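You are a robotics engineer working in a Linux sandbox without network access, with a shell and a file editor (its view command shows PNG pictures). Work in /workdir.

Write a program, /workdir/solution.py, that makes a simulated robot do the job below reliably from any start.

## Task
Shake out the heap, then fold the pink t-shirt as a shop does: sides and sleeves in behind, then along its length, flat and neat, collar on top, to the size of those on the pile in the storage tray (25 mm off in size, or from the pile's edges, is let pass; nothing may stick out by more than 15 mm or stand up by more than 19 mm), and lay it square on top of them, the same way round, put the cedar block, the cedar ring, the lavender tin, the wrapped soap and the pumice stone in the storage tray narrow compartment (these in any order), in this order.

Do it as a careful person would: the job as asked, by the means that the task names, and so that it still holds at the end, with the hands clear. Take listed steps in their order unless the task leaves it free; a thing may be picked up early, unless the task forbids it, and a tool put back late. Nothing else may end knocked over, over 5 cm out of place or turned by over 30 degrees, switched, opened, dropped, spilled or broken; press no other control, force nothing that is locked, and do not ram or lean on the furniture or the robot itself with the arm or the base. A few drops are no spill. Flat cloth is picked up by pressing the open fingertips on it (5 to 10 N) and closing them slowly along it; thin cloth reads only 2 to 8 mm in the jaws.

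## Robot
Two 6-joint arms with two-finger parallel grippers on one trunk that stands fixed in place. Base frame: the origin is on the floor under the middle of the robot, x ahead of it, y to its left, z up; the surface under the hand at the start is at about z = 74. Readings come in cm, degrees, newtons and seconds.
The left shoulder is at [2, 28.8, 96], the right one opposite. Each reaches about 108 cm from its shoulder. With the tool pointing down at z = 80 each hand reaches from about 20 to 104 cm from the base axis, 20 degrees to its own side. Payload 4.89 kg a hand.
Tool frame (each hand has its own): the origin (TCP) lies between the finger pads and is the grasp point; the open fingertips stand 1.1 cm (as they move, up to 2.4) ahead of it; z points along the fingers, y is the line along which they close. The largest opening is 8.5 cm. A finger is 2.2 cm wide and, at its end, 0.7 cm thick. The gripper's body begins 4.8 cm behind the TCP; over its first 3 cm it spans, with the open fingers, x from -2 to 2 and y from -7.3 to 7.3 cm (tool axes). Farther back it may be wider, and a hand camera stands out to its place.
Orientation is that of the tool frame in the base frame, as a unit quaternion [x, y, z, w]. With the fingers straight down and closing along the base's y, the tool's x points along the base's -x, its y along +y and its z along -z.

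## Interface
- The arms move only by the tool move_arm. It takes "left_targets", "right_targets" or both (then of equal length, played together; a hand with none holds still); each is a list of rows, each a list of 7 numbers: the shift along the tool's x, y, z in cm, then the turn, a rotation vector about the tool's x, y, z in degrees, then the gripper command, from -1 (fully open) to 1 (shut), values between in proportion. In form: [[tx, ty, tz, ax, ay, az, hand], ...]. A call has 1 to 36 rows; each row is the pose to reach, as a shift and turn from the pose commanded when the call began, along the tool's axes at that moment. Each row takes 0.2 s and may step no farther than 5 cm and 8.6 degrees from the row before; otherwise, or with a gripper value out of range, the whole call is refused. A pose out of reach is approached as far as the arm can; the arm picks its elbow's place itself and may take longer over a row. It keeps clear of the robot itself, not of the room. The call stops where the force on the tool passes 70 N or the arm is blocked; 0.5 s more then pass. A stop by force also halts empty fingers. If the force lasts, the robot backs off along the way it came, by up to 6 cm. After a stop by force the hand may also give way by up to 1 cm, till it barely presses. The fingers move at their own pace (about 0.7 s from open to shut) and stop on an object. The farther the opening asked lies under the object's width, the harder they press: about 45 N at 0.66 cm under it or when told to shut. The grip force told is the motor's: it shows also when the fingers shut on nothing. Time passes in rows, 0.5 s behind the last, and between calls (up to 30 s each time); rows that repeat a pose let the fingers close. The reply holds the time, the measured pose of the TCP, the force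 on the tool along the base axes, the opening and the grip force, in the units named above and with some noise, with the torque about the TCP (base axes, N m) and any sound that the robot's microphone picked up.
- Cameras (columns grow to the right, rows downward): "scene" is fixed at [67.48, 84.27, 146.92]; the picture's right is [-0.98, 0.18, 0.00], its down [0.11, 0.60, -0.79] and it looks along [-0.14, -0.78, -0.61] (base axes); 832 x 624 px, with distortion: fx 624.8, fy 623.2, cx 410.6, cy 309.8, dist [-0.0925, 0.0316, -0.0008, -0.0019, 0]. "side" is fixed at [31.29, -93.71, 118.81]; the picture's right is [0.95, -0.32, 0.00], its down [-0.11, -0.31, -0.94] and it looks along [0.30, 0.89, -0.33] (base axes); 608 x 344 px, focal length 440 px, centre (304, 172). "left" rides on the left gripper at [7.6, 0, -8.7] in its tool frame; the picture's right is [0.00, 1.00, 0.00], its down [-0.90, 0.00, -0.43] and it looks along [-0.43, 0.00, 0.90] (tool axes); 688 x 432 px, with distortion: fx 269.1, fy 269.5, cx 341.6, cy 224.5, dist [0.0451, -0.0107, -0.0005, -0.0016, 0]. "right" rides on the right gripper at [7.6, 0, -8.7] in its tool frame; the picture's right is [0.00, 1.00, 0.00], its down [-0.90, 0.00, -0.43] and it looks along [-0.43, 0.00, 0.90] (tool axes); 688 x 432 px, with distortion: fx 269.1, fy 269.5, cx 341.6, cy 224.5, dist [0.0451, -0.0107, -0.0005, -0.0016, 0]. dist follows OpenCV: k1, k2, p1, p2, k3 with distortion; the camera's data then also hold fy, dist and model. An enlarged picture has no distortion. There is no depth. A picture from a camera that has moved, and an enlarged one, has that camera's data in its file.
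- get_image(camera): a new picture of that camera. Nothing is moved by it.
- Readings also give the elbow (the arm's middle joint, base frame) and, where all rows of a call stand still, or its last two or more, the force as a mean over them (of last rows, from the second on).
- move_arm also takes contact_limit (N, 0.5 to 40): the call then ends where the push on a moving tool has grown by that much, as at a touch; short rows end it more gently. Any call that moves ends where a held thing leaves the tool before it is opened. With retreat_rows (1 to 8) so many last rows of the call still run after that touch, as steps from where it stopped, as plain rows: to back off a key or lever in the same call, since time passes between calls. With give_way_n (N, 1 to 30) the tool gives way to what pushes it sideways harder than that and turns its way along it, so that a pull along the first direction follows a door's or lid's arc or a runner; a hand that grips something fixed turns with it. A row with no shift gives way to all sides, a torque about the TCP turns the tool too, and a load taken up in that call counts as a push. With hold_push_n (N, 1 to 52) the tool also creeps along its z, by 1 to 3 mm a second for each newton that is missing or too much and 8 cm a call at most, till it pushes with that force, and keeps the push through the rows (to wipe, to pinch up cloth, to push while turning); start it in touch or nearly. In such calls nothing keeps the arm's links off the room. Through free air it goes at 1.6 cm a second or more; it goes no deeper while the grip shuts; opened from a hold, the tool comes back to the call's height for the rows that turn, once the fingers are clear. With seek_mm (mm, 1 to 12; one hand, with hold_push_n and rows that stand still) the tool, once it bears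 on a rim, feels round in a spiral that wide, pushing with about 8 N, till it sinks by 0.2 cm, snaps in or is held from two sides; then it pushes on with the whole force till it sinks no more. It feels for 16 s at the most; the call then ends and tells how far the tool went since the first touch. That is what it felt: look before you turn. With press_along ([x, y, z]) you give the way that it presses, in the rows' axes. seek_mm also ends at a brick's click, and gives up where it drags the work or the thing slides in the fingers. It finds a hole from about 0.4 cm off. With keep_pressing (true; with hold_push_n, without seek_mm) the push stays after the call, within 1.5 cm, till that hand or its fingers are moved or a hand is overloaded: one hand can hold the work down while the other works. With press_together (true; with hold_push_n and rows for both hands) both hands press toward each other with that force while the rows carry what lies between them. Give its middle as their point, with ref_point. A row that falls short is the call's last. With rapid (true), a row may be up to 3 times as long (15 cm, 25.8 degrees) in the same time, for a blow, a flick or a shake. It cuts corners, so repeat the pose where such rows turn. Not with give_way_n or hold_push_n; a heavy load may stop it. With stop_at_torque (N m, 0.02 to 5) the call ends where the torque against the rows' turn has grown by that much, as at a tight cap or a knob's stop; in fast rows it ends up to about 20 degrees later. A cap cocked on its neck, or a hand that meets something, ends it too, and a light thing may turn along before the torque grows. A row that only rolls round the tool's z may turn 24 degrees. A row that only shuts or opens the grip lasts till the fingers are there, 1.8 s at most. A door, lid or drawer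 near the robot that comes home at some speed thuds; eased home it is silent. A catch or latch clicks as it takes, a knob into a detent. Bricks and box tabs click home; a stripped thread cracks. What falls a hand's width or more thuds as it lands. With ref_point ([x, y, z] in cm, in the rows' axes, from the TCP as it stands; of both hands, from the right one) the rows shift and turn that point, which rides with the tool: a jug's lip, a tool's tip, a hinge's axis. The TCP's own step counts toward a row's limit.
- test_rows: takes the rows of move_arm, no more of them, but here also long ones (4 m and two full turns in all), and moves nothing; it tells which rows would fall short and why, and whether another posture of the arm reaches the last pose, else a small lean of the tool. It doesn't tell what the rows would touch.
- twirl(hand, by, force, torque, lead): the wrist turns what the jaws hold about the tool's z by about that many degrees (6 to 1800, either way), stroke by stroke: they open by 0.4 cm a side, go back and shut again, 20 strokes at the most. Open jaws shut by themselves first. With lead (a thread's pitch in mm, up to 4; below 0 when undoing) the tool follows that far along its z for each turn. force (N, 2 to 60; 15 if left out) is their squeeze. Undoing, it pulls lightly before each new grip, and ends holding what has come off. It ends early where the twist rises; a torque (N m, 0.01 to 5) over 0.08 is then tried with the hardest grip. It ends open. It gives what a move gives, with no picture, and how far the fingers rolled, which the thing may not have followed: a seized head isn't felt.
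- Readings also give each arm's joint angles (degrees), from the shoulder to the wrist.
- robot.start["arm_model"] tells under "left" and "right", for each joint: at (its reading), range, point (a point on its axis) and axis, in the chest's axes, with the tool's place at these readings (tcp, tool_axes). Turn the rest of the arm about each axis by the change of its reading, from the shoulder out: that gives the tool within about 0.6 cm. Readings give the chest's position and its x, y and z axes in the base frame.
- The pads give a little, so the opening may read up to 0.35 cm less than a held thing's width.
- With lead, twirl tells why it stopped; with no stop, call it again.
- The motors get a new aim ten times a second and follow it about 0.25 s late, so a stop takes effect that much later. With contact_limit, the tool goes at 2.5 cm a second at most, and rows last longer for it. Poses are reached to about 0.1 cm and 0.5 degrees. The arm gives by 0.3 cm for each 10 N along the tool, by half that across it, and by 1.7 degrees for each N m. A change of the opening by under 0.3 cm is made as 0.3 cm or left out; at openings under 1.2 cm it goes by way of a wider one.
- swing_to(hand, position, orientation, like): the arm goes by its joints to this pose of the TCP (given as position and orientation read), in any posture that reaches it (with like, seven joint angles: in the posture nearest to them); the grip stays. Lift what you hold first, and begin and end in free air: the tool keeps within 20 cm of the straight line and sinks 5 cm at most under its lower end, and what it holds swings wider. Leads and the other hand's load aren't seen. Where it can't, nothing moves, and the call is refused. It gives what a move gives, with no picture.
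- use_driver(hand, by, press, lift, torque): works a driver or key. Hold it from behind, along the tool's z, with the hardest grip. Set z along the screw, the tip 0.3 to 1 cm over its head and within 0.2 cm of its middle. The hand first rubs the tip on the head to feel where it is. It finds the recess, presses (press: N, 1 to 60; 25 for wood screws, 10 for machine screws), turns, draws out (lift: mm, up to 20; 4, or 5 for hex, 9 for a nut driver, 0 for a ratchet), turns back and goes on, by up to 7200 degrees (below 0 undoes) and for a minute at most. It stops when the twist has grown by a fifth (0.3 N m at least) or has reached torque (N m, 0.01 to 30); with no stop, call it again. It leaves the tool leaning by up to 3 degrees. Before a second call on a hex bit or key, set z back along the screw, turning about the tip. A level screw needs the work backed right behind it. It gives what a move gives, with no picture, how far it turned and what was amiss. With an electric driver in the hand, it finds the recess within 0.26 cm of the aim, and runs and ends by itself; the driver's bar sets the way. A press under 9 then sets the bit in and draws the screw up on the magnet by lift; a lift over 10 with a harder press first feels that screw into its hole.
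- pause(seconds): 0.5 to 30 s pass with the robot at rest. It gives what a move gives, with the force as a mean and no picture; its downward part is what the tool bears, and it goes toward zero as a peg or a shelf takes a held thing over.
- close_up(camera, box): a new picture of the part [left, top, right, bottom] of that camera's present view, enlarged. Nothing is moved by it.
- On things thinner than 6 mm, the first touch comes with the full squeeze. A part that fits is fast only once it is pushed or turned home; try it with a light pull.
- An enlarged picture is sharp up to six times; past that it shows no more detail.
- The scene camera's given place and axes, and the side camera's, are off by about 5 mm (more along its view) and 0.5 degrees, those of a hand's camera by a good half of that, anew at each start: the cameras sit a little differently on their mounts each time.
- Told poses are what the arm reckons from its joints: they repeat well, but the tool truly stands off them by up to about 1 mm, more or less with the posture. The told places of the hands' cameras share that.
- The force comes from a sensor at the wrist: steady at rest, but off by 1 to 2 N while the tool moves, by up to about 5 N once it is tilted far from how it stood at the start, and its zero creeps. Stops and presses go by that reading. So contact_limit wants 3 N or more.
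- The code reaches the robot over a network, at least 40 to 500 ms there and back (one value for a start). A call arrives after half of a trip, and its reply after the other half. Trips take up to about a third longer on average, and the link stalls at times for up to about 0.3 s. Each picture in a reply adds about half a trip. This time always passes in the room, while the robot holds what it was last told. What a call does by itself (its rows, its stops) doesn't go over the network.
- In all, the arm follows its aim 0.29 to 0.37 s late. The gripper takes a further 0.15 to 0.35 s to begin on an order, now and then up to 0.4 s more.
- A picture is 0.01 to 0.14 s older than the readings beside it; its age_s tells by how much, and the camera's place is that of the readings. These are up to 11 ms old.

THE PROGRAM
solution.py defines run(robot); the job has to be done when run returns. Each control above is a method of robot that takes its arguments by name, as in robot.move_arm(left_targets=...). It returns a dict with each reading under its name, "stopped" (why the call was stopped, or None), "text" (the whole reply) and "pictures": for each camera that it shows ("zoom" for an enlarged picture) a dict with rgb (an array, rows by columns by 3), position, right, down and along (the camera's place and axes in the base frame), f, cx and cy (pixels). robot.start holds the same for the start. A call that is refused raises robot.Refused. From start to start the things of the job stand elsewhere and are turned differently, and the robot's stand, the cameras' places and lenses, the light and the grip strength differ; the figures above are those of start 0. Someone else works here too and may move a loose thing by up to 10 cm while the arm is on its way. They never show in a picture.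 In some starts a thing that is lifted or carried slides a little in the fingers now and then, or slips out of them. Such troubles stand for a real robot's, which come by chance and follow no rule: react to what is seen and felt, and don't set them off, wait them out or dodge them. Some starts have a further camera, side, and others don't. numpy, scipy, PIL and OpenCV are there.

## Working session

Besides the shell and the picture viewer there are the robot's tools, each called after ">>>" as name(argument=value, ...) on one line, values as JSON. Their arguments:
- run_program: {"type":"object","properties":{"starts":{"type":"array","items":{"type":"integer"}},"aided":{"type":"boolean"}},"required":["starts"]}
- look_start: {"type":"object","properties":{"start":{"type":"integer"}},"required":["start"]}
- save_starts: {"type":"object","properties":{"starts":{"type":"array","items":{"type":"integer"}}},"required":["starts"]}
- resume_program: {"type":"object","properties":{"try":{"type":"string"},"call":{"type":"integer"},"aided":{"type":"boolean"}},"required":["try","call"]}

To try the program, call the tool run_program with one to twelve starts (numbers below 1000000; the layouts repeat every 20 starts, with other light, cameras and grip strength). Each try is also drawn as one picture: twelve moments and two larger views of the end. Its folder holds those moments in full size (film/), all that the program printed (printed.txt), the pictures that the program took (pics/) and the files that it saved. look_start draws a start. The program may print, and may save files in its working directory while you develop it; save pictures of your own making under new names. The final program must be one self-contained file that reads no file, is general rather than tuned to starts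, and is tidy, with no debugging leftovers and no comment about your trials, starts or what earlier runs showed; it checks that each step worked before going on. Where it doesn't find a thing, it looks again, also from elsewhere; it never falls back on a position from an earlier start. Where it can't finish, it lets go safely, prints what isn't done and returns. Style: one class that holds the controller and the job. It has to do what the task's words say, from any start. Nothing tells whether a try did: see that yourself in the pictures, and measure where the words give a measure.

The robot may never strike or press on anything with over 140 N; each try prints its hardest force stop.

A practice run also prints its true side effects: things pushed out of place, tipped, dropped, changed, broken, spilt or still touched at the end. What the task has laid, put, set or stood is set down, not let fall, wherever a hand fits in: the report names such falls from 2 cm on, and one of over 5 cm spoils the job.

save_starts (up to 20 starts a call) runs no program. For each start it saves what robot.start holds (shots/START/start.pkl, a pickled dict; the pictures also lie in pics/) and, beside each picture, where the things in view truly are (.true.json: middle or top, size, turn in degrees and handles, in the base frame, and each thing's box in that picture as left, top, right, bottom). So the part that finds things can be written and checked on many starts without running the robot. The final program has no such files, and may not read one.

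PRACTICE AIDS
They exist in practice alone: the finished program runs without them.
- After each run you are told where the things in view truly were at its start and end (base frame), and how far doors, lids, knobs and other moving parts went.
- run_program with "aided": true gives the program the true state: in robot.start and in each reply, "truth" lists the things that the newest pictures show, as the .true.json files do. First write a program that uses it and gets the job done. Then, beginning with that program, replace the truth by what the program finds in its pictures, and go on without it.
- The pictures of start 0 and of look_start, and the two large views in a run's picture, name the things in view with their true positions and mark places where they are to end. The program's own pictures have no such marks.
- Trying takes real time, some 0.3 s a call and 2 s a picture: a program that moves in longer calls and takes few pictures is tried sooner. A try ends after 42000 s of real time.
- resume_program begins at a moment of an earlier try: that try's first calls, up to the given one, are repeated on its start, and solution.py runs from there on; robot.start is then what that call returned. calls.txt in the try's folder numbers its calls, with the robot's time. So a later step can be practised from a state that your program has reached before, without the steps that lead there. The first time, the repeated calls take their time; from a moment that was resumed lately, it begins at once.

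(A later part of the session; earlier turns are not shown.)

```bash
cd /workdir; wc dev/main.py; sed -n 1,420p dev/main.py
```

```text
  918  5927 50865 dev/main.py
"""Shake out a t-shirt, fold it, lay it on the pile, and put five small things in the tray.

Lengths are in cm and angles in degrees, in the base frame. A hand's pose is a pair: the point where
its shut fingertips are, and the rotation matrix of its tool frame. A place on the table is x, y, yaw.
A step that does not work raises RuntimeError.
"""
import cv2
import numpy as np
from scipy.ndimage import binary_fill_holes, map_coordinates
from scipy.optimize import minimize
from scipy.spatial.transform import Rotation

SIDE = {"left": 1, "right": -1}
OTHER = {"left": "right", "right": "left"}
INWARD = {"left": -90.0, "right": 90.0}  # the yaw at which a hand's camera looks toward the other hand
OPEN, SHUT = 8.5, 0.0
FINGERTIP = 2.5  # from the TCP to the shut fingertips
CAMERA = np.array([7.6, 0.0, -8.7 - FINGERTIP])  # from the fingertips to the hand's camera, in tool axes
SWIFT, STEADY, GENTLE = 8.0, 4.4, 1.5  # cm a row

TABLE = 74.0
TUB_SIZE, TUB_RIM = (23.2, 29.0), TABLE + 9.0
TRAY_SIZE, TRAY_RIM, TRAY_FLOOR = (41.0, 43.0), TABLE + 3.0, TABLE + 0.5
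COMPARTMENT_SIZE, COMPARTMENT_OFFSET = (39.8, 7.8), 17.0
PILE_TOP = TABLE + 4.4
BOARD_TOP = TABLE + 0.8
THINGS = {  # colour, length, width, height
    "cedar block": ("cedar", 6.0, 3.0, 2.2),
    "wrapped soap": ("cream", 6.2, 4.0, 2.2),
    "pumice stone": ("speckled", 6.0, 3.8, 2.8),
    "cedar ring": ("cedar", 4.3, 4.3, 1.8),
    "lavender tin": ("purple", 4.8, 4.8, 2.4),
}

# One half of the flat shirt: from the hem toward the collar, and outward from the centre line.
HEM, HEM_CORNER, ARMPIT = (0.0, 0.0), (0.0, 24.0), (38.0, 23.7)
CUFF, SLEEVE_TIP, SHOULDER = (35.0, 28.5), (46.0, 37.0), (58.0, 21.2)
NECK, COLLAR_TIP, COLLAR_BEND, NAPE = (63.5, 9.4), (64.5, 8.0), (62.8, 4.5), (62.2, 0.0)


class ShirtJob:
    """The controller of the two arms, and the job that they do."""

    sleeve_hold = (51.0, 27.0)
    tuck_lift, tuck_drag, tuck_lean, tuck_allowance = 21.0, 3.0, 30.0, 0.0
    ridge_opening = 5.0

    def __init__(self, robot):
        self.robot = robot
        self.readings = robot.start
        self.opening = {hand: OPEN for hand in SIDE}
        self.holding = set()
        self.near = self.far = self.left_edge = None
        self.tray = self.pile = self.pile_size = None
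        self.tub = self.tub_home = None

    # ---------------------------------------------------------------- geometry

    @staticmethod
    def heading(angle):
        return np.array([np.cos(np.radians(angle)), np.sin(np.radians(angle))])

    @staticmethod
    def bearing(vector):
        return float(np.degrees(np.arctan2(vector[1], vector[0])))

    @staticmethod
    def wrap(angle, period, around=0.0):
        return (angle - around + period / 2) % period - period / 2 + around

    def to_world(self, place, points):
        c, s = self.heading(place[2])
        return np.asarray(points, float) @ [[c, s], [-s, c]] + place[:2]

    def to_local(self, place, points):
        c, s = self.heading(place[2])
        return (np.asarray(points, float)[..., :2] - place[:2]) @ [[c, -s], [s, c]]

    @staticmethod
    def grid(xs, ys, cell=0.25):
        return np.stack(np.meshgrid(np.arange(*xs, cell), np.arange(*ys, cell), indexing="ij"), -1)

    def within(self, place, size, points, margin=0.0):
        return (np.abs(self.to_local(place, points)) < np.divide(size, 2) + margin).all(-1)

    @property
    def tray_edge(self):
        corners = [(TRAY_SIZE[0] / 2 * end, TRAY_SIZE[1] / 2) for end in (1, -1)]
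        return self.to_world(self.tray, corners)[:, 1].max()

    @property
    def middle(self):
        """The y of the middle of the free table between the tray and the left edge."""
        return (self.tray_edge + self.left_edge) / 2

    # ---------------------------------------------------------------- moving

    @staticmethod
    def shortfall(hand, tip, turn):
        """How far a pose lies beyond (above 0) or inside (below 0) the arm's easy reach, and the arm's bearing."""
        wrist = tip - turn[:, 2] * (24.2 + FINGERTIP) - [6.0, 42.0 * SIDE[hand], 96.0]
        radius = max(np.hypot(*wrist[:2]), 13.5)
        angle = np.arctan2(wrist[1], wrist[0]) + SIDE[hand] * np.arcsin(13.4 / radius)
        ahead = np.array([np.cos(angle), np.sin(angle), 0.0])
        link = np.cross(turn[:, 2], [-ahead[1], ahead[0], 0.0])
        joint = wrist - 10.0 * link / max(np.linalg.norm(link), 1e-6)
        out = joint @ ahead
        return max(np.hypot(out, joint[2]) - 79.5, 0.0) + min(out - 16.0, 0.0), ahead[:2]

    def pose(self, hand, xy, z, yaw=None, lean=(0.0, 0.0), level=False):
        """Fingers down, or leaning toward lean, and leaning further as far as the arm needs to get there.

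        With level, that further lean keeps both fingertips at the same height."""
        yaw = INWARD[hand] if yaw is None else yaw
        tip = np.array([xy[0], xy[1], z], float)
        upright = Rotation.from_euler("yz", [180.0, yaw], degrees=True)
        lean = np.array(lean, float)
        while True:
            turn = (Rotation.from_rotvec([lean[1], -lean[0], 0.0], degrees=True) * upright).as_matrix()
            short, way = self.shortfall(hand, tip, turn)
            if short == 0 or np.linalg.norm(lean) > (35 if level else 88):
                return tip, turn
            if level:
                way = self.heading(yaw) * np.copysign(1.0, way @ self.heading(yaw))
            further = lean + 1.5 * np.sign(short) * way
            other = (Rotation.from_rotvec([further[1], -further[0], 0.0], degrees=True) * upright).as_matrix()
            if abs(self.shortfall(hand, tip, other)[0]) >= abs(short):
                return tip, turn
            lean = further

    def now(self, hand):
        turn = Rotation.from_quat(self.readings[hand + "_orientation"]).as_matrix()
        return np.array(self.readings[hand + "_position"]) + FINGERTIP * turn[:, 2], turn

    def shifted(self, hand, shift, pose=None):
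        tip, turn = pose or self.now(hand)
        return tip + shift, turn

    def width(self, hand):
        return self.readings[hand + "_gripper_width"]

    def move(self, *legs, may_stop=False, **options):
        """Go through legs. Each gives poses by hand, and may give openings ("open"), "pace" and least "rows"."""
        hands = [h for h in SIDE if any(h in leg or h in leg.get("open", ()) for leg in legs)]
        tracks = {hand: [(*self.now(hand), self.opening[hand])] for hand in hands}
        for leg in legs:
            pace, count, changes = leg.get("pace", STEADY), leg.get("rows", 1), {}
            for hand in hands:
                tip, turn, opening = tracks[hand][-1]
                goal = leg.get(hand, (tip, turn))
                spin = Rotation.from_matrix(turn.T @ goal[1]).as_rotvec(degrees=True)
                changes[hand] = goal[0] - tip, spin, leg.get("open", {}).get(hand, opening) - opening
                count = max(count, np.linalg.norm(goal[0] - tip) / pace, np.linalg.norm(spin) / max(1.9 * pace, 6.0))
            for hand, (shift, spin, widening) in changes.items():
                tip, turn, opening = tracks[hand][-1]
                for part in np.linspace(0, 1, int(np.ceil(count)) + 1)[1:]:
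                    partly = Rotation.from_rotvec(spin * part, degrees=True).as_matrix()
                    tracks[hand].append((tip + shift * part, turn @ partly, opening + widening * part))
        total = len(tracks[hands[0]]) - 1
        for chunk in np.array_split(np.arange(1, total + 1), int(np.ceil(total / 36))):
            self.send({hand: [track[i] for i in chunk] for hand, track in tracks.items()}, options)
            if any(self.width(hand) < 0.1 for hand in self.holding):
                raise RuntimeError("what the hand held has slipped out of its fingers")
            if self.readings["stopped"]:
                if may_stop:
                    return True
                raise RuntimeError(f"the arm was stopped ({self.readings['stopped']})")
        return False

    def send(self, tracks, options):
        targets, rapid = {}, False
        for hand, track in tracks.items():
            start, frame = self.now(hand)
            shifts = np.array([(tip - start - FINGERTIP * (turn - frame)[:, 2]) @ frame for tip, turn, _ in track])
            turns = Rotation.from_matrix([np.eye(3)] + [frame.T @ turn for _, turn, _ in track])
            grips = [np.clip(1 - 2 * opening / OPEN, -1, 1) for _, _, opening in track]
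            rapid |= np.linalg.norm(np.diff(shifts, axis=0, prepend=0), axis=1).max() > 4.95
            rapid |= np.degrees((turns[:-1].inv() * turns[1:]).magnitude()).max() > 8.5
            targets[hand + "_targets"] = np.column_stack([shifts, turns[1:].as_rotvec(degrees=True), grips]).tolist()
            self.opening[hand] = track[-1][2]
        if rapid:
            options = dict(options, rapid=True)
        try:
            self.readings = self.robot.move_arm(**targets, **options)
        except self.robot.Refused as refusal:
            raise RuntimeError(f"a move was refused ({refusal})") from refusal

    def travel(self, **poses):
        """Take empty hands through free air, opening them on the way."""
        self.move({**poses, "pace": SWIFT, "open": {hand: OPEN for hand in poses}}, {})

    def rest(self, hand):
        """A pose on the hand's own side, clear of the work."""
        return self.pose(hand, (48.0, self.middle + 45.0 * SIDE[hand]), TABLE + 42)

    # ---------------------------------------------------------------- seeing

    def camera_over(self, hand, xy, height, yaw=None, back=0.0):
        """The pose that puts the hand's camera over xy, the fingers leaning back by so many degrees."""
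        yaw = INWARD[hand] if yaw is None else yaw
        eye = np.array([xy[0], xy[1], TABLE + height])
        pose = self.pose(hand, xy, eye[2] - 11, yaw, -back * self.heading(yaw))
        for _ in range(2):
            tip = eye - pose[1] @ CAMERA
            pose = self.pose(hand, tip, tip[2], yaw, -back * self.heading(yaw))
        return pose

    @staticmethod
    def develop(picture):
        """Add each pixel's redness, blueness and brightness, with the colour cast taken out by the table's wood."""
        picture = {key: np.asarray(value) for key, value in picture.items() if value is not None}
        red, green, blue = cv2.split(np.log(cv2.GaussianBlur(picture["rgb"].astype("f4"), (0, 0), 0.8) + 3))
        redness, blueness = red - green, blue - green
        wood = (blueness < -0.2) & (redness > 0.08) & (redness < 0.42)
        if wood.mean() > 0.03:
            redness -= np.median(redness[wood]) - 0.24
        return dict(picture, tones=cv2.merge([redness, blueness, green]))

    def photo(self, hand):
        return self.develop(self.robot.get_image(camera=hand)["pictures"][hand])

    def enlarged(self, hand, picture, points, z):
        """A closer picture of the part of this one that shows these points."""
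        u, v, _ = self.project(picture, np.asarray(points), z)
        rows, columns = picture["rgb"].shape[:2]
        box = np.clip([u.min(), v.min(), u.max(), v.max()], 0, [columns, rows, columns, rows])
        if min(box[2:] - box[:2]) < 20:
            return picture
        return self.develop(self.robot.close_up(camera=hand, box=[int(edge) for edge in box])["pictures"]["zoom"])

    @staticmethod
    def project(picture, points, z):
        """Pixels of points at height z, and which of them are in view and not behind the open fingers."""
        rays = np.concatenate([points, np.broadcast_to(z, points.shape[:-1])[..., None]], -1) - picture["position"]
        depth = np.maximum(rays @ picture["along"], 1e-3)
        x, y = np.clip(rays @ picture["right"] / depth, -2, 2), np.clip(rays @ picture["down"] / depth, -2, 2)
        clear = (y < 0.11) | ((np.abs(x) < 0.31) & (y < 0.57))
        if "dist" in picture:
            k1, k2, p1, p2, k3 = picture["dist"]
            r = x * x + y * y
            scale = 1 + r * (k1 + r * (k2 + r * k3))
            x, y = (x * scale + 2 * p1 * x * y + p2 * (r + 2 * x * x),
                    y * scale + 2 * p2 * x * y + p1 * (r + 2 * y * y))
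        u, v = picture["cx"] + picture["f"] * x, picture["cy"] + picture.get("fy", picture["f"]) * y
        rows, columns = picture["rgb"].shape[:2]
        return u.astype("f4"), v.astype("f4"), clear & (u >= 0) & (v >= 0) & (u <= columns - 1) & (v <= rows - 1)

    def tones(self, pictures, points, z):
        """The colours at a grid of points, each from the nearest camera that sees it; NaN where none does."""
        tones = np.full(points.shape[:2] + (3,), np.nan, "f4")
        nearest = np.full(points.shape[:2], np.inf)
        for picture in pictures:
            u, v, seen = self.project(picture, points, z)
            distance = np.linalg.norm(points - picture["position"][:2], axis=-1)
            better = seen & (distance < nearest)
            tones[better] = cv2.remap(picture["tones"], u, v, cv2.INTER_LINEAR)[better]
            nearest[better] = distance[better]
        return tones

    @staticmethod
    def coloured(tones, colour):
        red, blue, light = np.moveaxis(tones, -1, 0)
        if colour == "speckled":
            light = np.nan_to_num(light)
            fine = np.abs(light - cv2.GaussianBlur(light, (0, 0), 3))
            return (cv2.GaussianBlur(fine, (0, 0), 2.5) > 0.11) & (np.abs(red) < 0.17) & (np.abs(blue - 0.05) < 0.17)
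        return {
            "wood": (blue < -0.17) & (red > 0.1) & (red < 0.45) & (light > 3.6),
            "pale": (np.abs(red - 0.03) < 0.14) & (blue > -0.17) & (blue < 0.1) & (light > 4.2),
            "pink": (red > 0.16) & (blue > -0.05) & (blue < 0.9 * red) & (red - 2 * blue < 0.7) & (light > 3.2),
            "pinkish": (blue > -0.11) & (blue < 0.3) & (light > 3.2) & ((red > 0.1) | (light > 5.42)),
            "cedar": (red > 0.42) & (blue < -0.1) & (red < 1.0),
            "cream": (red < 0.14) & (blue < -0.12) & (light > 4.6),
            "purple": (blue > 0.3) & (red > 0.03),
            "slate": (np.abs(red) < 0.15) & (blue > 0.03) & (light < 4.8),
        }[colour]

    @staticmethod
    def patches(mask, smooth=3, close=3):
        """The connected parts of a mask, largest first, without specks or holes."""
        mask = cv2.morphologyEx(mask.astype("u1"), cv2.MORPH_CLOSE, np.ones((close, close), "u1"))
        round_brush = cv2.getStructuringElement(cv2.MORPH_ELLIPSE, (smooth, smooth))
        _, labels, stats, _ = cv2.connectedComponentsWithStats(cv2.morphologyEx(mask, cv2.MORPH_OPEN, round_brush))
        return [binary_fill_holes(labels == 1 + i) for i in np.argsort(-stats[1:, cv2.CC_STAT_AREA])[:12]]

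    def box_around(self, points, around=0.0):
        """The place and size of the smallest rectangle round points, its yaw within 45 degrees of around."""
        centre, size, angle = cv2.minAreaRect(points.astype("f4"))
        yaw = self.wrap(angle, 90, around)
        return np.array([*centre, yaw]), np.array(size[::-1] if round((yaw - angle) / 90) % 2 else size)

    @staticmethod
    def outline(*lines):
        """Points on and beside lines that have the inside on their left, each with its distance outside."""
        marks = []
        for line in lines:
            for start, end in zip(np.array(line[:-1]), np.array(line[1:])):
                length = np.linalg.norm(end - start)
                outward = np.array([end[1] - start[1], start[0] - end[0]]) / length
                count = max(1, round(length / 2.5))
                for part in (np.arange(count) + 0.5) / count:
                    marks += [(*(start + (end - start) * part + outward * off), off) for off in (-1.0, 0.0, 1.0)]
        return np.array(marks)

    def fit(self, mask, points, outline, guess, shift, turn):
        """The place near guess where an outline lies best on the mask's edge, and each mark's miss there."""
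        origin, cell = points[0, 0], points[1, 0, 0] - points[0, 0, 0]
        outside, inside = (cv2.distanceTransform(m.astype("u1"), cv2.DIST_L2, 5) for m in (~mask, mask))
        distance = np.where(mask, 0.5 - inside, outside - 0.5) * cell

        def misses(place, offsets=0.0, order=1):
            cells = (self.to_world(place, outline[:, :2]) + offsets - origin) / cell
            return map_coordinates(distance, np.moveaxis(cells, -1, 0), order=order, mode="nearest") - outline[:, 2]

        steps = np.linspace(-shift, shift, 2 * int(np.ceil(shift / 1.5)) + 1)
        offsets = np.stack(np.meshgrid(steps, steps), -1).reshape(-1, 1, 2)
        trials = []
        for yaw in guess[2] + np.linspace(-turn, turn, 2 * int(np.ceil(turn / 4)) + 1):
            costs = np.minimum(np.abs(misses(np.array([*guess[:2], yaw]), offsets, 0)), 3.0).mean(1)
            trials.append((costs.min(), *(guess[:2] + offsets[costs.argmin(), 0]), yaw))
        start = np.array(min(trials)[1:])
        simplex = start + np.vstack([np.zeros(3), np.diag([1.0, 1.0, 2.0])])
        best = minimize(lambda place: np.minimum(np.abs(misses(place)), 1.5).mean(), start, method="Nelder-Mead",
                        options={"initial_simplex": simplex, "xatol": 0.03, "fatol": 1e-3}).x
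        return best, misses(best)

    def fit_box(self, mask, points, size, guess, shift, turn):
        corners = np.array([(-1, -1), (1, -1), (1, 1), (-1, 1), (-1, -1)]) * size / 2
        place, misses = self.fit(mask, points, self.outline(corners), guess, shift, turn)
        return place if np.mean(np.abs(misses) < 0.8) > 0.5 else None

    def relief(self, pictures, points, levels, window):
        """Heights from two pictures: at each point the level where they agree best, and how well they do."""
        scores = []
        for z in levels:
            first, second = (self.tones([picture], points, z)[..., 2] for picture in pictures)
            both = np.isfinite(first + second)
            first, second = (np.where(both, view, 4.5) for view in (first, second))
            first, second = (view - cv2.GaussianBlur(view, (0, 0), window / 2) for view in (first, second))
            common, one, two = (cv2.GaussianBlur(product, (0, 0), window / 2)
                                for product in (first * second, first * first, second * second))
            scores.append(both * common / np.sqrt(one * two + 1e-10))
        return np.asarray(levels)[np.argmax(scores, 0)], np.max(scores, 0)

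    # ---------------------------------------------------------------- the table, the tray and the tub

    def survey(self):
        """Find the table's edges, the pile with its tray, and the tub."""
        points, pictures = self.grid((5, 125), (-100, 85), 0.5), []
        for left, right, x in ((52, -42, 55), (32, -56, 55), (60, -28, 62)):
            self.travel(left=self.pose("left", (x, left), TABLE + 56), right=self.pose("right", (x, right), TABLE + 56))
            pictures += [self.photo(hand) for hand in SIDE]
            if len(pictures) > 2 and self.read_survey(pictures, points):
                self.find_tray()
                return
        raise RuntimeError("the table and the pile in its tray are not found")

    def read_survey(self, pictures, points):
        tops = self.patches(self.coloured(self.tones(pictures, points, TABLE), "wood"), smooth=5, close=1)
        if not tops:
            return False
        top = points[tops[0]]
        self.near, self.far = np.percentile(top[top[:, 1] > 0, 0], [0.3, 99.7])
        self.left_edge = np.percentile(top[:, 1], 99.9)
        over_table = (points[..., 0] > self.near) & (points[..., 0] < self.far) & (points[..., 1] < self.left_edge)
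        for patch in self.patches(self.coloured(self.tones(pictures, points, PILE_TOP), "pink") & over_table):
            place, size = self.box_around(points[patch])
            if 800 < size.prod() < 1500 and patch.sum() * 0.25 > 0.83 * size.prod():
                self.pile = place
                break
        else:
            return False
        beside_tray = over_table & (points[..., 1] > self.pile[1] + 38)
        pale = self.patches(self.coloured(self.tones(pictures, points, TUB_RIM), "pale") & beside_tray, smooth=15)
        if pale and pale[0].sum() * 0.25 > 0.5 * np.prod(TUB_SIZE):
            self.tub = np.array([*points[pale[0]].mean(0), 90.0])
        return True

    def find_tray(self):
        """Measure the pile and the tray from above."""
        for height in (56, 62, 50):
            self.travel(right=self.camera_over("right", self.pile[:2] + [0, 2], height, back=9.5))
            picture = self.photo("right")
            points = self.grid(self.pile[0] + np.array([-36, 36]), self.pile[1] + np.array([-32, 40]), 0.2)
            tones = self.tones([picture], points, PILE_TOP)
            piles = self.patches(self.coloured(tones, "pink") & (points[..., 1] < self.pile[1] + 26), smooth=5)
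            if not piles:
                continue
            self.pile, self.pile_size = self.box_around(points[piles[0]])
            tones = self.tones([picture], points, TRAY_RIM)
            guess = np.array([*self.to_world(self.pile, (0, 4.3)), self.pile[2]])
            not_wood = self.coloured(tones, "pale") | self.within(guess, TRAY_SIZE, points, -3.5)
            tray = self.fit_box(self.patches(not_wood, smooth=1)[0], points, TRAY_SIZE, guess, 4, 4)
            if tray is not None and abs(picture["position"][:2] - self.pile[:2]).max() < 6:
                self.tray = tray
                return
        raise RuntimeError("the storage tray is not found")

    def find_tub(self):
        for height in (50, 58, 44):
            self.travel(left=self.camera_over("left", self.tub[:2], height, back=9.5))
            picture = self.photo("left")
            points = self.grid(self.tub[0] + np.array([-34, 34]), self.tub[1] + np.array([-34, 34]))
            pale = self.coloured(self.tones([picture], points, TUB_RIM), "pale")
            pale &= (points[..., 0] < self.far + 1) & (points[..., 1] > self.tray_edge + 2)
            for patch in self.patches(pale, smooth=15)[:1]:
                guess = np.array([*points[patch].mean(0), self.tub[2]])
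                tub = self.fit_box(patch, points, TUB_SIZE, guess, 4, 88)
                self.tub = guess if tub is None else tub
                if tub is not None and np.linalg.norm(tub[:2] - picture["position"][:2]) < 5:
                    return
        raise RuntimeError("the clothes tub is not found")

    def move_tub(self, goal):
        """Carry the tub to a place by the middle of a long side of its rim, just clear of the table."""
        rim = (TUB_SIZE[0] / 2 - 0.2, 0.0)
        for _ in range(4):
            self.find_tub()
            if np.linalg.norm(self.tub[:2] - goal[:2]) < 2.0 and abs(self.wrap(self.tub[2] - goal[2], 180)) < 6:
                return
```

```bash
cd /workdir; sed -n 420,900p dev/main.py
```

```text
                return
            start = np.array([*self.tub[:2], self.wrap(self.tub[2], 180, 125)])
            end = np.array([*goal[:2], self.wrap(goal[2], 180, 125)])

            def at(place, z):
                return self.pose("left", self.to_world(place, rim), z, place[2] - 90, level=True)

            grasp = TUB_RIM - 5.0
            self.move({"left": at(start, TUB_RIM + 6), "open": {"left": 4.5}, "pace": SWIFT}, {})
            try:
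                self.move({"left": at(start, grasp)}, contact_limit=12)
                self.move({"open": {"left": SHUT}})
                self.holding.add("left")
                self.move({"left": at(start, grasp + 2.5), "pace": 1.0}, {"left": at(end, grasp + 2.5), "pace": 2.5},
                          {"left": at(end, grasp + 0.1), "pace": 0.6})
                self.tub = end
            except RuntimeError as trouble:
                print("moving the tub:", trouble)
            self.holding.clear()
            self.move({"open": {"left": 4.5}}, {"left": self.shifted("left", [0, 0, 14]), "pace": 3.0}, may_stop=True)
        raise RuntimeError("the clothes tub could not be moved")

    def clear_tub(self, y):
        """Stand the tub along the far edge of the table, out of the shirt's way."""
        if self.tub is None:
            return
        if self.tub_home is None:
            self.find_tub()
            self.tub_home = self.tub.copy()
        self.move_tub(np.array([self.far - TUB_SIZE[0] / 2 - 0.5, y, 180.0]))

    # ---------------------------------------------------------------- handling cloth

    def cloth_in(self, pictures, z=TABLE + 0.4):
        """The shirt's mask over the free table, and the grid that it lies on."""
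        points = self.grid((self.near - 8, self.far), (self.tray_edge - 14, self.left_edge + 8))
        tones = self.tones(pictures, points, z)
        free = (points[..., 0] > self.near + 0.5) & (points[..., 1] < self.left_edge - 0.5)
        free &= ~self.within(self.tray, TRAY_SIZE, points, 2.0)
        if self.tub is not None:
            free &= ~self.within(self.tub, TUB_SIZE, points, 7.0)
        pink = self.coloured(tones, "pink") & ~self.within(self.pile, self.pile_size, points, 4.0)
        for patch in self.patches(pink | (self.coloured(tones, "pinkish") & free), smooth=5):
            if pink[patch].mean() > 0.3 and patch.sum() > 500:
                return patch, points
        return None, points

    def view_cloth(self):
        """Look down on the free table with both hands; gives the shirt's mask, its grid and the pictures."""
        for x, height in ((self.near + 30, 54), (self.near + 22, 60), (self.near + 40, 50)):
            self.travel(**{hand: self.camera_over(hand, (x, self.middle + 27 * SIDE[hand]), height) for hand in SIDE})
            pictures = {hand: self.photo(hand) for hand in SIDE}
            mask, points = self.cloth_in(pictures.values())
            if mask is not None:
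                return mask, points, pictures
        raise RuntimeError("the shirt is not found on the table")

    def pinch(self, spots, opening, surface=TABLE):
        """Press the open fingertips on the cloth and shut them along it. spots gives xy and yaw by hand."""
        def at(height):
            return {hand: self.pose(hand, xy, surface + height, yaw, level=True) for hand, (xy, yaw) in spots.items()}

        def gape(width):
            return {"open": dict.fromkeys(spots, width)}

        self.move({**at(11), **gape(opening), "pace": SWIFT}, at(2.5), {**at(0.5), "pace": 1.0})
        self.move({**gape(1.5), "rows": 3}, gape(SHUT), hold_push_n=7)
        self.holding |= set(spots)
        if any(self.width(hand) < 0.1 for hand in spots):
            raise RuntimeError("the fingers did not catch the cloth")

    def release(self, hands, opening=4.0):
        """Open the fingers and draw them back off the cloth."""
        self.holding -= set(hands)
        back = {hand: self.shifted(hand, -5 * self.now(hand)[1][:, 2]) for hand in hands}
        up = {hand: self.shifted(hand, [0, 0, 9], back[hand]) for hand in hands}
        self.move({"open": dict.fromkeys(hands, opening)}, {**back, "pace": 2.5}, up)

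    def let_go(self):
        """After a trouble: set down what is still held, over the free table, and lift the hands."""
        held = [hand for hand in self.holding if self.width(hand) >= 0.1]
        self.holding.clear()
        legs = [{hand: self.shifted(hand, [0, 0, max(0.0, TABLE + 25 - self.now(hand)[0][2])]) for hand in SIDE}]
        if held:
            spots = {hand: (self.near + 28, self.middle + 16 * SIDE[hand] * (len(held) - 1)) for hand in held}
            legs.append({hand: self.pose(hand, spots[hand], TABLE + 60) if hand in held else self.rest(hand)
                         for hand in SIDE})
            legs.append({hand: self.pose(hand, spots[hand], TABLE + 12) for hand in held})
        self.move(*legs, may_stop=True)
        self.release(SIDE, OPEN)

    def shake(self, poses):
        """Legs that shake what hangs from these poses."""
        low = {hand: self.shifted(hand, [0, 0, -9], pose) for hand, pose in poses.items()}
        return [{**pose, "pace": 10.0} for pose in (low, poses, low, poses)] + [{"rows": 2}]

    @staticmethod
    def tip_of(cloth, remoteness):
        """The spot to pinch just inside the most remote tip of the cloth, and the way that this tip points."""
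        tip = cloth[remoteness > remoteness.max() - 0.4].mean(0)
        way = tip - cloth[np.linalg.norm(cloth - tip, axis=1) < 7].mean(0)
        way /= max(np.linalg.norm(way), 1e-6)
        return tip - 2.8 * way, way

    # ---------------------------------------------------------------- shaking out

    def grab_heap(self, centre):
        """Take the top fold of the heap; gives the hand that has it."""
        hand = "left" if centre[1] > self.middle - 25 else "right"
        pictures = []
        for side in (-4.5, 4.5):
            self.travel(**{hand: self.camera_over(hand, centre + [side, 3 * SIDE[hand]], 48, back=9.5),
                           OTHER[hand]: self.rest(OTHER[hand])})
            pictures.append(self.photo(hand))
        top, height = self.heap_top(pictures, centre)
        if height < TABLE + 5.5:
            self.pinch({hand: (top, None)}, 6.0, max(TABLE, height - 1.5))
            return hand
        self.move({hand: self.pose(hand, top, height + 4), "open": {hand: 5.0}, "pace": SWIFT},
                  {hand: self.pose(hand, top, height - 4.5), "pace": 3.0}, {"open": {hand: SHUT}})
        self.holding.add(hand)
        return hand

    def heap_top(self, pictures, centre):
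        points = self.grid(centre[0] + np.array([-20, 20]), centre[1] + np.array([-20, 20]))
        heights, scores = self.relief(pictures, points, np.arange(TABLE, TABLE + 20, 0.5), 6)
        sure = (scores > 0.6) & ~self.within(self.pile, self.pile_size, points, 2.0)
        cloth = np.all([self.coloured(self.tones([picture], points, heights), "pinkish") for picture in pictures], 0)
        heights = cv2.medianBlur((4 * (heights - TABLE) * (sure & cloth)).astype("u1"), 15) / 4
        merit = cv2.GaussianBlur(heights + 3.0 * cloth, (0, 0), 8)
        best = np.unravel_index(merit.argmax(), merit.shape)
        if not cloth[best]:
            raise RuntimeError("the top of the heap is not found")
        return points[best], TABLE + heights[best]

    def take_lowest(self, hand, shake):
        """Let the shirt hang from a hand, trail its lowest tip out on the table, and pinch that with the other."""
        other, side = OTHER[hand], SIDE[hand]
        x, y = max(self.near + 24, 46), self.middle + 2 - 6 * side
        high = {hand: self.pose(hand, (x, y), TABLE + 80)}
        self.holding.discard(other)
        self.move({"open": {other: OPEN}, hand: self.shifted(hand, [0, 0, 3]), "rows": 2},
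                  {hand: self.shifted(hand, [0, 0, 22]), other: self.rest(other), "pace": 6.0},
                  {**high, "pace": 7.0}, *(self.shake(high) if shake else [{"rows": 3}]))
        self.move({hand: self.pose(hand, (x, y + 20 * side), TABLE + 46), "pace": 6.0},
                  {hand: self.pose(hand, (x, y + 44 * side), TABLE + 16),
                   other: self.camera_over(other, (x, y - 6 * side), 48), "pace": 6.0}, {})
        mask, points = self.cloth_in([self.photo(other)])
        if mask is None:
            raise RuntimeError("the shirt's lowest tip is not found")
        cloth, held = points[mask], self.now(hand)[0][:2]
        cloth = cloth[(held[1] - cloth[:, 1]) * side > 3]
        if len(cloth) < 100:
            raise RuntimeError("the shirt did not trail out on the table")
        spot, way = self.tip_of(cloth, np.linalg.norm(cloth - held, axis=1))
        yaw = INWARD[other] + np.clip(self.wrap(self.bearing(way) - INWARD[other], 180), -50, 50)
        self.pinch({other: (spot, yaw)}, 6.0)
        return other

    def both_at(self, x, ys, z, skew=None):
        return {hand: self.pose(hand, (x + (skew or {}).get(hand, 0.0), ys[hand]), z) for hand in SIDE}

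    def stretch(self, most):
        """Draw the hands apart until the cloth between them is taut; gives how far apart to carry it."""
        self.move({**{hand: self.shifted(hand, [0, most / 2 * SIDE[hand], 0]) for hand in SIDE}, "pace": 0.5},
                  contact_limit=3.5, may_stop=True)
        return self.now("left")[0][1] - self.now("right")[0][1] - 1.0

    def lay_diagonal(self):
        """Hold the shirt out between a hem corner and the opposite sleeve, and lay it down away from the robot."""
        start, end = max(self.near - 1, 21), self.near + 48
        ys = {hand: self.middle + 30 * SIDE[hand] for hand in SIDE}
        self.move({hand: self.shifted(hand, [0, 0, 10]) for hand in SIDE},
                  {**self.both_at(start + 12, ys, TABLE + 52), "pace": 6.0})
        span = min(self.stretch(16), self.left_edge - self.tray_edge - 7)
        ys = {hand: self.middle + span / 2 * SIDE[hand] for hand in SIDE}
        high = self.both_at(start + 12, ys, TABLE + 58)
        self.move(high, *self.shake(high), self.both_at(start, ys, TABLE + 48), self.both_at(start + 3, ys, TABLE + 40),
                  self.both_at(end - 6, ys, TABLE + 6), {**self.both_at(end, ys, TABLE + 1.5), "pace": 3.0})
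        self.release(SIDE)

    def lay_flat(self, hem, upper, upper_width):
        """Pick the shirt up by a hem corner and by a spot above it on the same side, and lay it toward the robot."""
        hem_hand = "left" if hem[1] > upper[1] else "right"
        upper_hand, toward_hem = OTHER[hem_hand], SIDE[hem_hand]
        spots = {hem_hand: hem, upper_hand: upper}
        yaw = self.bearing(spots["left"] - spots["right"])
        self.pinch({"left": (spots["left"], yaw - 180), "right": (spots["right"], yaw)}, 5.0)

        def line(span):
            return {hem_hand: self.middle + 30 * toward_hem, upper_hand: self.middle + (30 - span) * toward_hem}

        end = max(self.near + 4, 26)
        skew = {upper_hand: (22 - upper_width) / 2}
        raised = {hand: self.pose(hand, spots[hand], TABLE + 25, yaw - 90 - 90 * SIDE[hand]) for hand in SIDE}
        ys = line(np.linalg.norm(hem - upper))
        self.move({**raised, "pace": 6.0}, {**self.both_at(end + 50, ys, TABLE + 68, skew), "pace": 6.0})
        ys = line(self.stretch(8))
        self.move(self.both_at(end + 57, ys, TABLE + 64, skew), {"rows": 2},
                  self.both_at(end + 52, ys, TABLE + 47, skew), self.both_at(end + 29, ys, TABLE + 26, skew),
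                  self.both_at(end + 6, ys, TABLE + 6, skew), {**self.both_at(end, ys, TABLE + 1.5, skew), "pace": 3.0})
        self.release(SIDE)

    @staticmethod
    def mirrored(line):
        return [(along, -across) for along, across in reversed(line)]

    def match_diagonal(self, mask, points):
        """If the shirt lies folded on its diagonal: the spots to pinch at its hem corner and its free shoulder."""
        cloth = points[mask]
        line = [(62.8, -4.5), NAPE, COLLAR_BEND, COLLAR_TIP, NECK, SHOULDER, SLEEVE_TIP, CUFF]
        matches = []
        for side, half in ((1, line), (-1, self.mirrored(line))):
            outline = self.outline(half)
            shoulder = np.multiply(SHOULDER, (1, side))
            outline[:, :2] -= shoulder
            guess = np.array([np.percentile(cloth[:, 0], 1), cloth[:, 1].mean(), 138.0 * side])
            place, misses = self.fit(mask, points, outline, guess, 18, 28)
            place[:2] = self.to_world(place, -shoulder)
            corner = self.to_world(place, np.multiply(HEM_CORNER, (1, side)))
            hem, _ = self.tip_of(cloth, -side * cloth[:, 1])
            cost = np.minimum(np.abs(misses), 3).mean() + 0.06 * max(np.linalg.norm(hem - corner) - 6, 0)
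            matches.append((cost, side, place, hem))
        cost, side, place, hem = min(matches, key=lambda match: match[0])
        if cost > 1.0 or len(cloth) / 16 < 1350:
            return None
        return hem, self.inset(mask, points, self.to_world(place, np.multiply((56.0, 20.0), (1, side))))

    @staticmethod
    def inset(mask, points, spot, margin=2.2):
        """The point nearest to spot that lies well on the cloth."""
        inner = points[cv2.distanceTransform(mask.astype("u1"), cv2.DIST_L2, 5) * 0.25 > margin]
        return inner[np.linalg.norm(inner - spot, axis=1).argmin()]

    def match_flat(self, mask, points):
        """Where the shirt's body lies (the middle of its hem), and how far its hem, shoulders and sides miss."""
        parts = [[(0.0, 18.0), (0.0, -18.0)], [NAPE, COLLAR_BEND, COLLAR_TIP, NECK, (59.5, 18.0)],
                 [(30.0, 23.8), (4.0, 24.0)]]
        outline = self.outline(parts[0], parts[1], self.mirrored(parts[1]), parts[2], self.mirrored(parts[2]))
        outline[:, 0] -= 32
        fits = [self.fit(mask, points, outline, np.array([*points[mask].mean(0), yaw]), 9, 16) for yaw in (90, -90)]
        place, misses = min(fits, key=lambda fit: np.minimum(np.abs(fit[1]), 3).mean())
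        place[:2] = self.to_world(place, (-32, 0))
        far_side = outline[:, 1] * np.sign(place[2]) < -23
        groups = outline[:, 0] < -30, outline[:, 0] > 25, far_side
        return place, [np.percentile(np.abs(misses[group]), 85) for group in groups]

    def front_is_up(self, place, pictures):
        """Whether the deep front neckline shows."""
        return self.neckline(place, pictures) > 0.03

    def neckline(self, place, pictures):
        hand = "left" if place[2] > 0 else "right"
        corners = self.to_world(place, [(along, across) for along in (44, 68) for across in (-14, 14)])
        picture = self.enlarged(hand, pictures[hand], corners, TABLE)
        local = self.grid((49, 61), (-5, 5), 0.1)
        local[..., 0] += local[..., 1] ** 2 / 15
        light = self.tones([picture], self.to_world(place, local), TABLE + 0.4)[..., 2]
        profile = cv2.GaussianBlur(np.nan_to_num(light, nan=np.nanmean(light)).mean(1)[:, None], (0, 0), 1.5)[:, 0]
        dips = np.minimum(profile[:-16], profile[16:]) - profile[8:-8]
        return dips[25:80].max()

    def shake_out(self):
        """Bring the shirt from however it lies to flat and face up; gives its place."""
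        for _ in range(8):
            mask, points, pictures = self.view_cloth()
            area = mask.sum() / 16
            place, misses = self.match_flat(mask, points)
            if area > 2400 and sorted(misses)[1] < 2.5:
                if max(misses) < 1.6 and self.front_is_up(place, pictures):
                    return place, mask, points
                far = (1, -np.sign(place[2]))
                hem, upper = (self.inset(mask, points, self.to_world(place, np.multiply(spot, far)))
                              for spot in ((2.0, 21.5), self.sleeve_hold))
                self.lay_flat(hem, upper, abs(self.to_local(place, upper)[1]))
                continue
            spots = self.match_diagonal(mask, points)
            if spots is not None:
                if spots[0][1] < spots[1][1] and self.tub is not None and self.tub[1] > self.middle:
                    self.travel(right=self.rest("right"))
                    self.clear_tub(self.middle - 10)
                    continue
                self.lay_flat(*spots, 21.0)
                continue
            hand = self.grab_heap(points[mask].mean(0))
            self.take_lowest(self.take_lowest(hand, shake=True), shake=False)
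            self.lay_diagonal()
        raise RuntimeError("the shirt does not come to lie flat")

    # ---------------------------------------------------------------- folding

    def tuck(self, place, mask, points, across, slope=0.0):
        """Fold everything beyond a line along the shirt in behind it."""
        local = self.to_local(place, points[mask])
        on_line = local[np.abs(local[:, 1] - across - slope * (local[:, 0] - 32)) < 2.0, 0]
        ends = np.array([on_line.min() + 2.5, on_line.max() - 3.5])
        spots = self.to_world(place, np.column_stack([ends, across + slope * (ends - 32)]))
        spots = dict(zip(("right", "left"), spots[np.argsort(spots[:, 1])]))
        yaw = self.bearing(spots["left"] - spots["right"])
        yaws = {"left": yaw - 180, "right": yaw}
        out = self.heading(place[2] + 90) * np.sign(across)
        self.pinch({hand: (spots[hand], yaws[hand]) for hand in SIDE}, self.ridge_opening)

        def at(outward, height, lean=0.0):
            return {hand: self.pose(hand, spots[hand] + out * outward + 0.6 * SIDE[hand] * self.heading(yaw),
                                    TABLE + height, yaws[hand], -out * lean) for hand in SIDE}

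        lift, drag, lean = self.tuck_lift, self.tuck_drag, self.tuck_lean
        self.move({**at(-2, 3), "pace": 2.0}, at(1 - lift, lift, lean), {"rows": 2})
        self.move({**at(-8, 8, lean), "pace": 3.0}, {**at(drag - 3, 3, lean), "pace": 2.0},
                  {**at(drag, 1.2, lean), "pace": GENTLE})
        self.release(SIDE, 3.0)

    def edges(self, place, mask, points):
        """The strip's two long edges in the shirt's frame, at stations along it."""
        local = self.to_local(place, points[mask])
        stations = np.arange(local[:, 0].min() + 3, local[:, 0].max() - 7, 2.0)
        slices = [local[np.abs(local[:, 0] - station) < 0.5, 1] for station in stations]
        if len(stations) < 20 or min(map(len, slices)) == 0:
            raise RuntimeError("the folded shirt has lost its shape")
        return stations, {-1: np.array([s.min() for s in slices]), 1: np.array([s.max() for s in slices])}

    def fold_sides(self, place, mask, points):
        """Fold both sides and sleeves in behind; gives the place of the strip's collar end, and its width."""
        width, far = self.pile_size[1], int(-np.sign(place[2]))
        self.tuck(place, mask, points, far * width / 2)
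        mask, points, _ = self.view_cloth()
        stations, edges = self.edges(place, mask, points)
        slope, middle = np.polyfit(stations - 32, edges[far], 1)
        if np.abs(edges[far] - middle - slope * (stations - 32)).max() > 3:
            raise RuntimeError("the first side did not fold in cleanly")
        self.tuck(place, mask, points, middle - far * (width + self.tuck_allowance), slope)
        mask, points, _ = self.view_cloth()
        stations, edges = self.edges(place, mask, points)
        slope, middle = np.polyfit(stations, (edges[1] + edges[-1]) / 2, 1)
        strip = np.array([*self.to_world(place, (0, middle)), place[2] + np.degrees(np.arctan(slope))])
        strip[:2] = self.to_world(strip, (self.to_local(strip, points[mask])[:, 0].max(), 0))
        widths = edges[1] - edges[-1]
        if np.abs(widths - width).max() > 6:
            raise RuntimeError("the sides did not fold to the pile's width")
        return strip, np.median(widths)

    def lay_on_pile(self, strip, width):
        """Pick the strip up along its last fold, and lay it on the pile collar first with the hem end behind."""
        length, half = self.pile_size[0], width / 2 - 3.0
        crease = self.to_world(strip, (-length - 0.5, 0))
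        collar = self.heading(strip[2])
        yaw = self.wrap(strip[2] + 90, 180)

        def at(centre, angle, z, spread=0.3, lean=0.0):
            across = self.heading(angle + 90) * (half + spread)
            return {hand: self.pose(hand, centre + across * SIDE[hand], z, yaw + angle - strip[2],
                                    lean * self.heading(angle)) for hand in SIDE}

        self.pinch({hand: (pose[0][:2], yaw) for hand, pose in at(crease, strip[2], TABLE, 0.0).items()},
                   self.ridge_opening, TABLE + 0.4)
        ahead = self.heading(self.pile[2])
        fold = self.pile[:2] - ahead * (length / 2 - 2.0)
        hang, drag = length - 2.0, 3.0
        start, end, high = crease + collar * 10, fold + ahead * (hang + drag), PILE_TOP + hang + 4
        legs = [{**at(start, strip[2], TABLE + 14), "pace": 3.0}, at(start, strip[2], high)]
        for part in np.sin(np.linspace(0, np.pi / 2, 19)[1:]) ** 2:
            legs.append({**at(start + (end - start) * part, strip[2] + (self.pile[2] - strip[2]) * part, high),
                         "pace": 2 * SWIFT})
        self.move(*legs, {"rows": 3})
        legs = [{**at(end, self.pile[2], PILE_TOP + hang + 0.5), "pace": 2.0}]
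        for left in np.linspace(1, 0, 17)[1:]:
            legs.append(at(fold + ahead * (hang + drag) * left, self.pile[2], PILE_TOP + 1.5 + (hang - 1.5) * left,
                           lean=self.tuck_lean * (1 - left)))
        self.move(*legs)
        self.release(SIDE, 3.0)
        self.move({"left": self.pose("left", (48, self.middle), TABLE + 30, 0.0),
                   "right": self.pose("right", self.pile[:2], TABLE + 30, 0.0), "pace": SWIFT})
        self.travel(left=self.rest("left"))

    def do_shirt(self):
        for _ in range(3):
            try:
                place, mask, points = self.shake_out()
                strip, width = self.fold_sides(place, mask, points)
                self.find_tray()
                self.lay_on_pile(strip, width)
                return True
            except RuntimeError as trouble:
                print("folding the shirt:", trouble)
                self.let_go()
        return False

    # ---------------------------------------------------------------- the small things

    @property
    def compartment(self):
        return np.array([*self.to_world(self.tray, (0, COMPARTMENT_OFFSET)), self.tray[2]])

    def spot_thing(self, name, picture, centre, reach, slack):
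        """The place of a thing within reach of centre, its yaw along its length, and the level that it stands on."""
        colour, length, width, height = THINGS[name]
        points = self.grid(centre[0] + np.array([-reach, reach]), centre[1] + np.array([-reach, reach]), 0.1)
        tones = self.tones([picture], points, BOARD_TOP + height)
        mask = self.coloured(tones, colour) & (points[..., 0] > self.near) & (points[..., 0] < self.far)
        found = []
        for patch in self.patches(mask, smooth=9 if colour == "cedar" else 19, close=5):
            place, size = self.box_around(points[patch])
            if size[1] > size[0]:
                place[2], size = place[2] + 90, size[::-1]
            miss = np.abs(size - (length, width)).max()
            if miss < slack and patch.sum() * 0.01 > 0.62 * size.prod():
                around = self.within(place, size, points, 1.5) & ~self.within(place, size, points, 0.5)
                foot = BOARD_TOP if self.coloured(tones, "slate")[around].mean() > 0.3 else TABLE
                found.append((miss, place, foot))
        return min(found, key=lambda thing: thing[0])[1:] if found else None

    def find_thing(self, name):
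        """Search for a thing from above, then look at it closely."""
        beyond = self.to_world(self.tray, (TRAY_SIZE[0] / 2 + 10, 0))
        for centre in (beyond + [0, 4], beyond + [0, 22], beyond - [0, 16], self.compartment[:2], self.tray[:2]):
            self.travel(right=self.camera_over("right", centre, 38, back=9.5))
            seen = self.spot_thing(name, self.photo("right"), centre, 24, 1.4)
            if seen is None:
                continue
            self.travel(right=self.camera_over("right", seen[0][:2], 23))
            seen = self.spot_thing(name, self.photo("right"), seen[0][:2], 8, 0.8)
            if seen is not None:
                return seen
        raise RuntimeError(f"the {name} is not found")

    def stowed(self, place):
        return self.within(self.compartment, COMPARTMENT_SIZE, place[:2], -1.2)

    def carry_thing(self, name, place, foot, slot):
        """Take a thing by its ends and set it down lengthwise in the compartment."""
        _, length, width, _ = THINGS[name]
        ahead = self.compartment[2] + 90
        yaw = ahead if length == width else self.wrap(place[2] + 90, 180, 45)
        depth = 0.5 - 5.7 + np.sqrt(5.7 ** 2 - (length / 2 - 0.54) ** 2)  # fingers held apart reach less far

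        def at(xy, height, angle):
            return self.pose("right", xy, height + depth, angle, level=True)

        self.move({"right": at(place, foot + 5, yaw), "open": {"right": min(length + 2.0, OPEN)}, "pace": SWIFT}, {})
        self.move({"right": at(place, foot, yaw), "pace": 0.5}, contact_limit=8)
        self.move({"open": {"right": length - 0.45}}, {"rows": 2})
        if self.width("right") < length - 0.41 or self.readings["right_grip_force"] < 5:
            raise RuntimeError(f"the fingers did not get hold of the {name}")
        clear = TRAY_RIM + 2.5
        entry = self.to_world(self.compartment, (COMPARTMENT_SIZE[0] / 2 + 7, 0))
        goal = self.to_world(self.compartment, (slot, 0))
        self.move({"right": at(place, clear, yaw), "pace": GENTLE}, {"right": at(entry, clear, ahead), "pace": 3.5},
                  {"right": at(goal, clear, ahead), "pace": 3.5}, {})
        if self.readings["right_grip_force"] < 5:
            raise RuntimeError(f"the {name} has slipped out of the fingers")
        self.move({"right": at(goal, TRAY_FLOOR + 1.0, ahead), "pace": 0.5},
                  {"right": at(goal, TRAY_FLOOR - 0.1, ahead), "pace": 0.15}, contact_limit=5, may_stop=True)
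        self.move({"open": {"right": length + 0.7}}, {"right": at(goal, clear + 3, ahead), "pace": GENTLE})

    def stow(self, name, slot):
        for attempt in range(5):
            try:
                place, foot = self.find_thing(name)
                if self.stowed(place):
                    return True
                self.carry_thing(name, place, foot, slot)
                goal = self.to_world(self.compartment, (slot, 0))
                self.travel(right=self.camera_over("right", goal, 25))
                seen = self.spot_thing(name, self.photo("right"), goal, 8, 1.2)
                if seen is not None and self.stowed(seen[0]):
                    return True
            except RuntimeError as trouble:
                print(f"putting the {name} away:", trouble)
                self.move({"open": {"right": THINGS[name][1] + 1.0}},
                          {"right": self.shifted("right", [0, 0, 8]), "pace": GENTLE}, may_stop=True)
        return False

    def do_things(self):
        """Fill the compartment from its near end; gives the things that are not in it."""
        self.find_tray()
        gap = (COMPARTMENT_SIZE[0] - sum(thing[1] for thing in THINGS.values())) / (len(THINGS) + 1)
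        edge, missing = -COMPARTMENT_SIZE[0] / 2, []
        for name, (_, length, _, _) in THINGS.items():
            if not self.stow(name, edge + gap + length / 2):
                missing.append(name)
```

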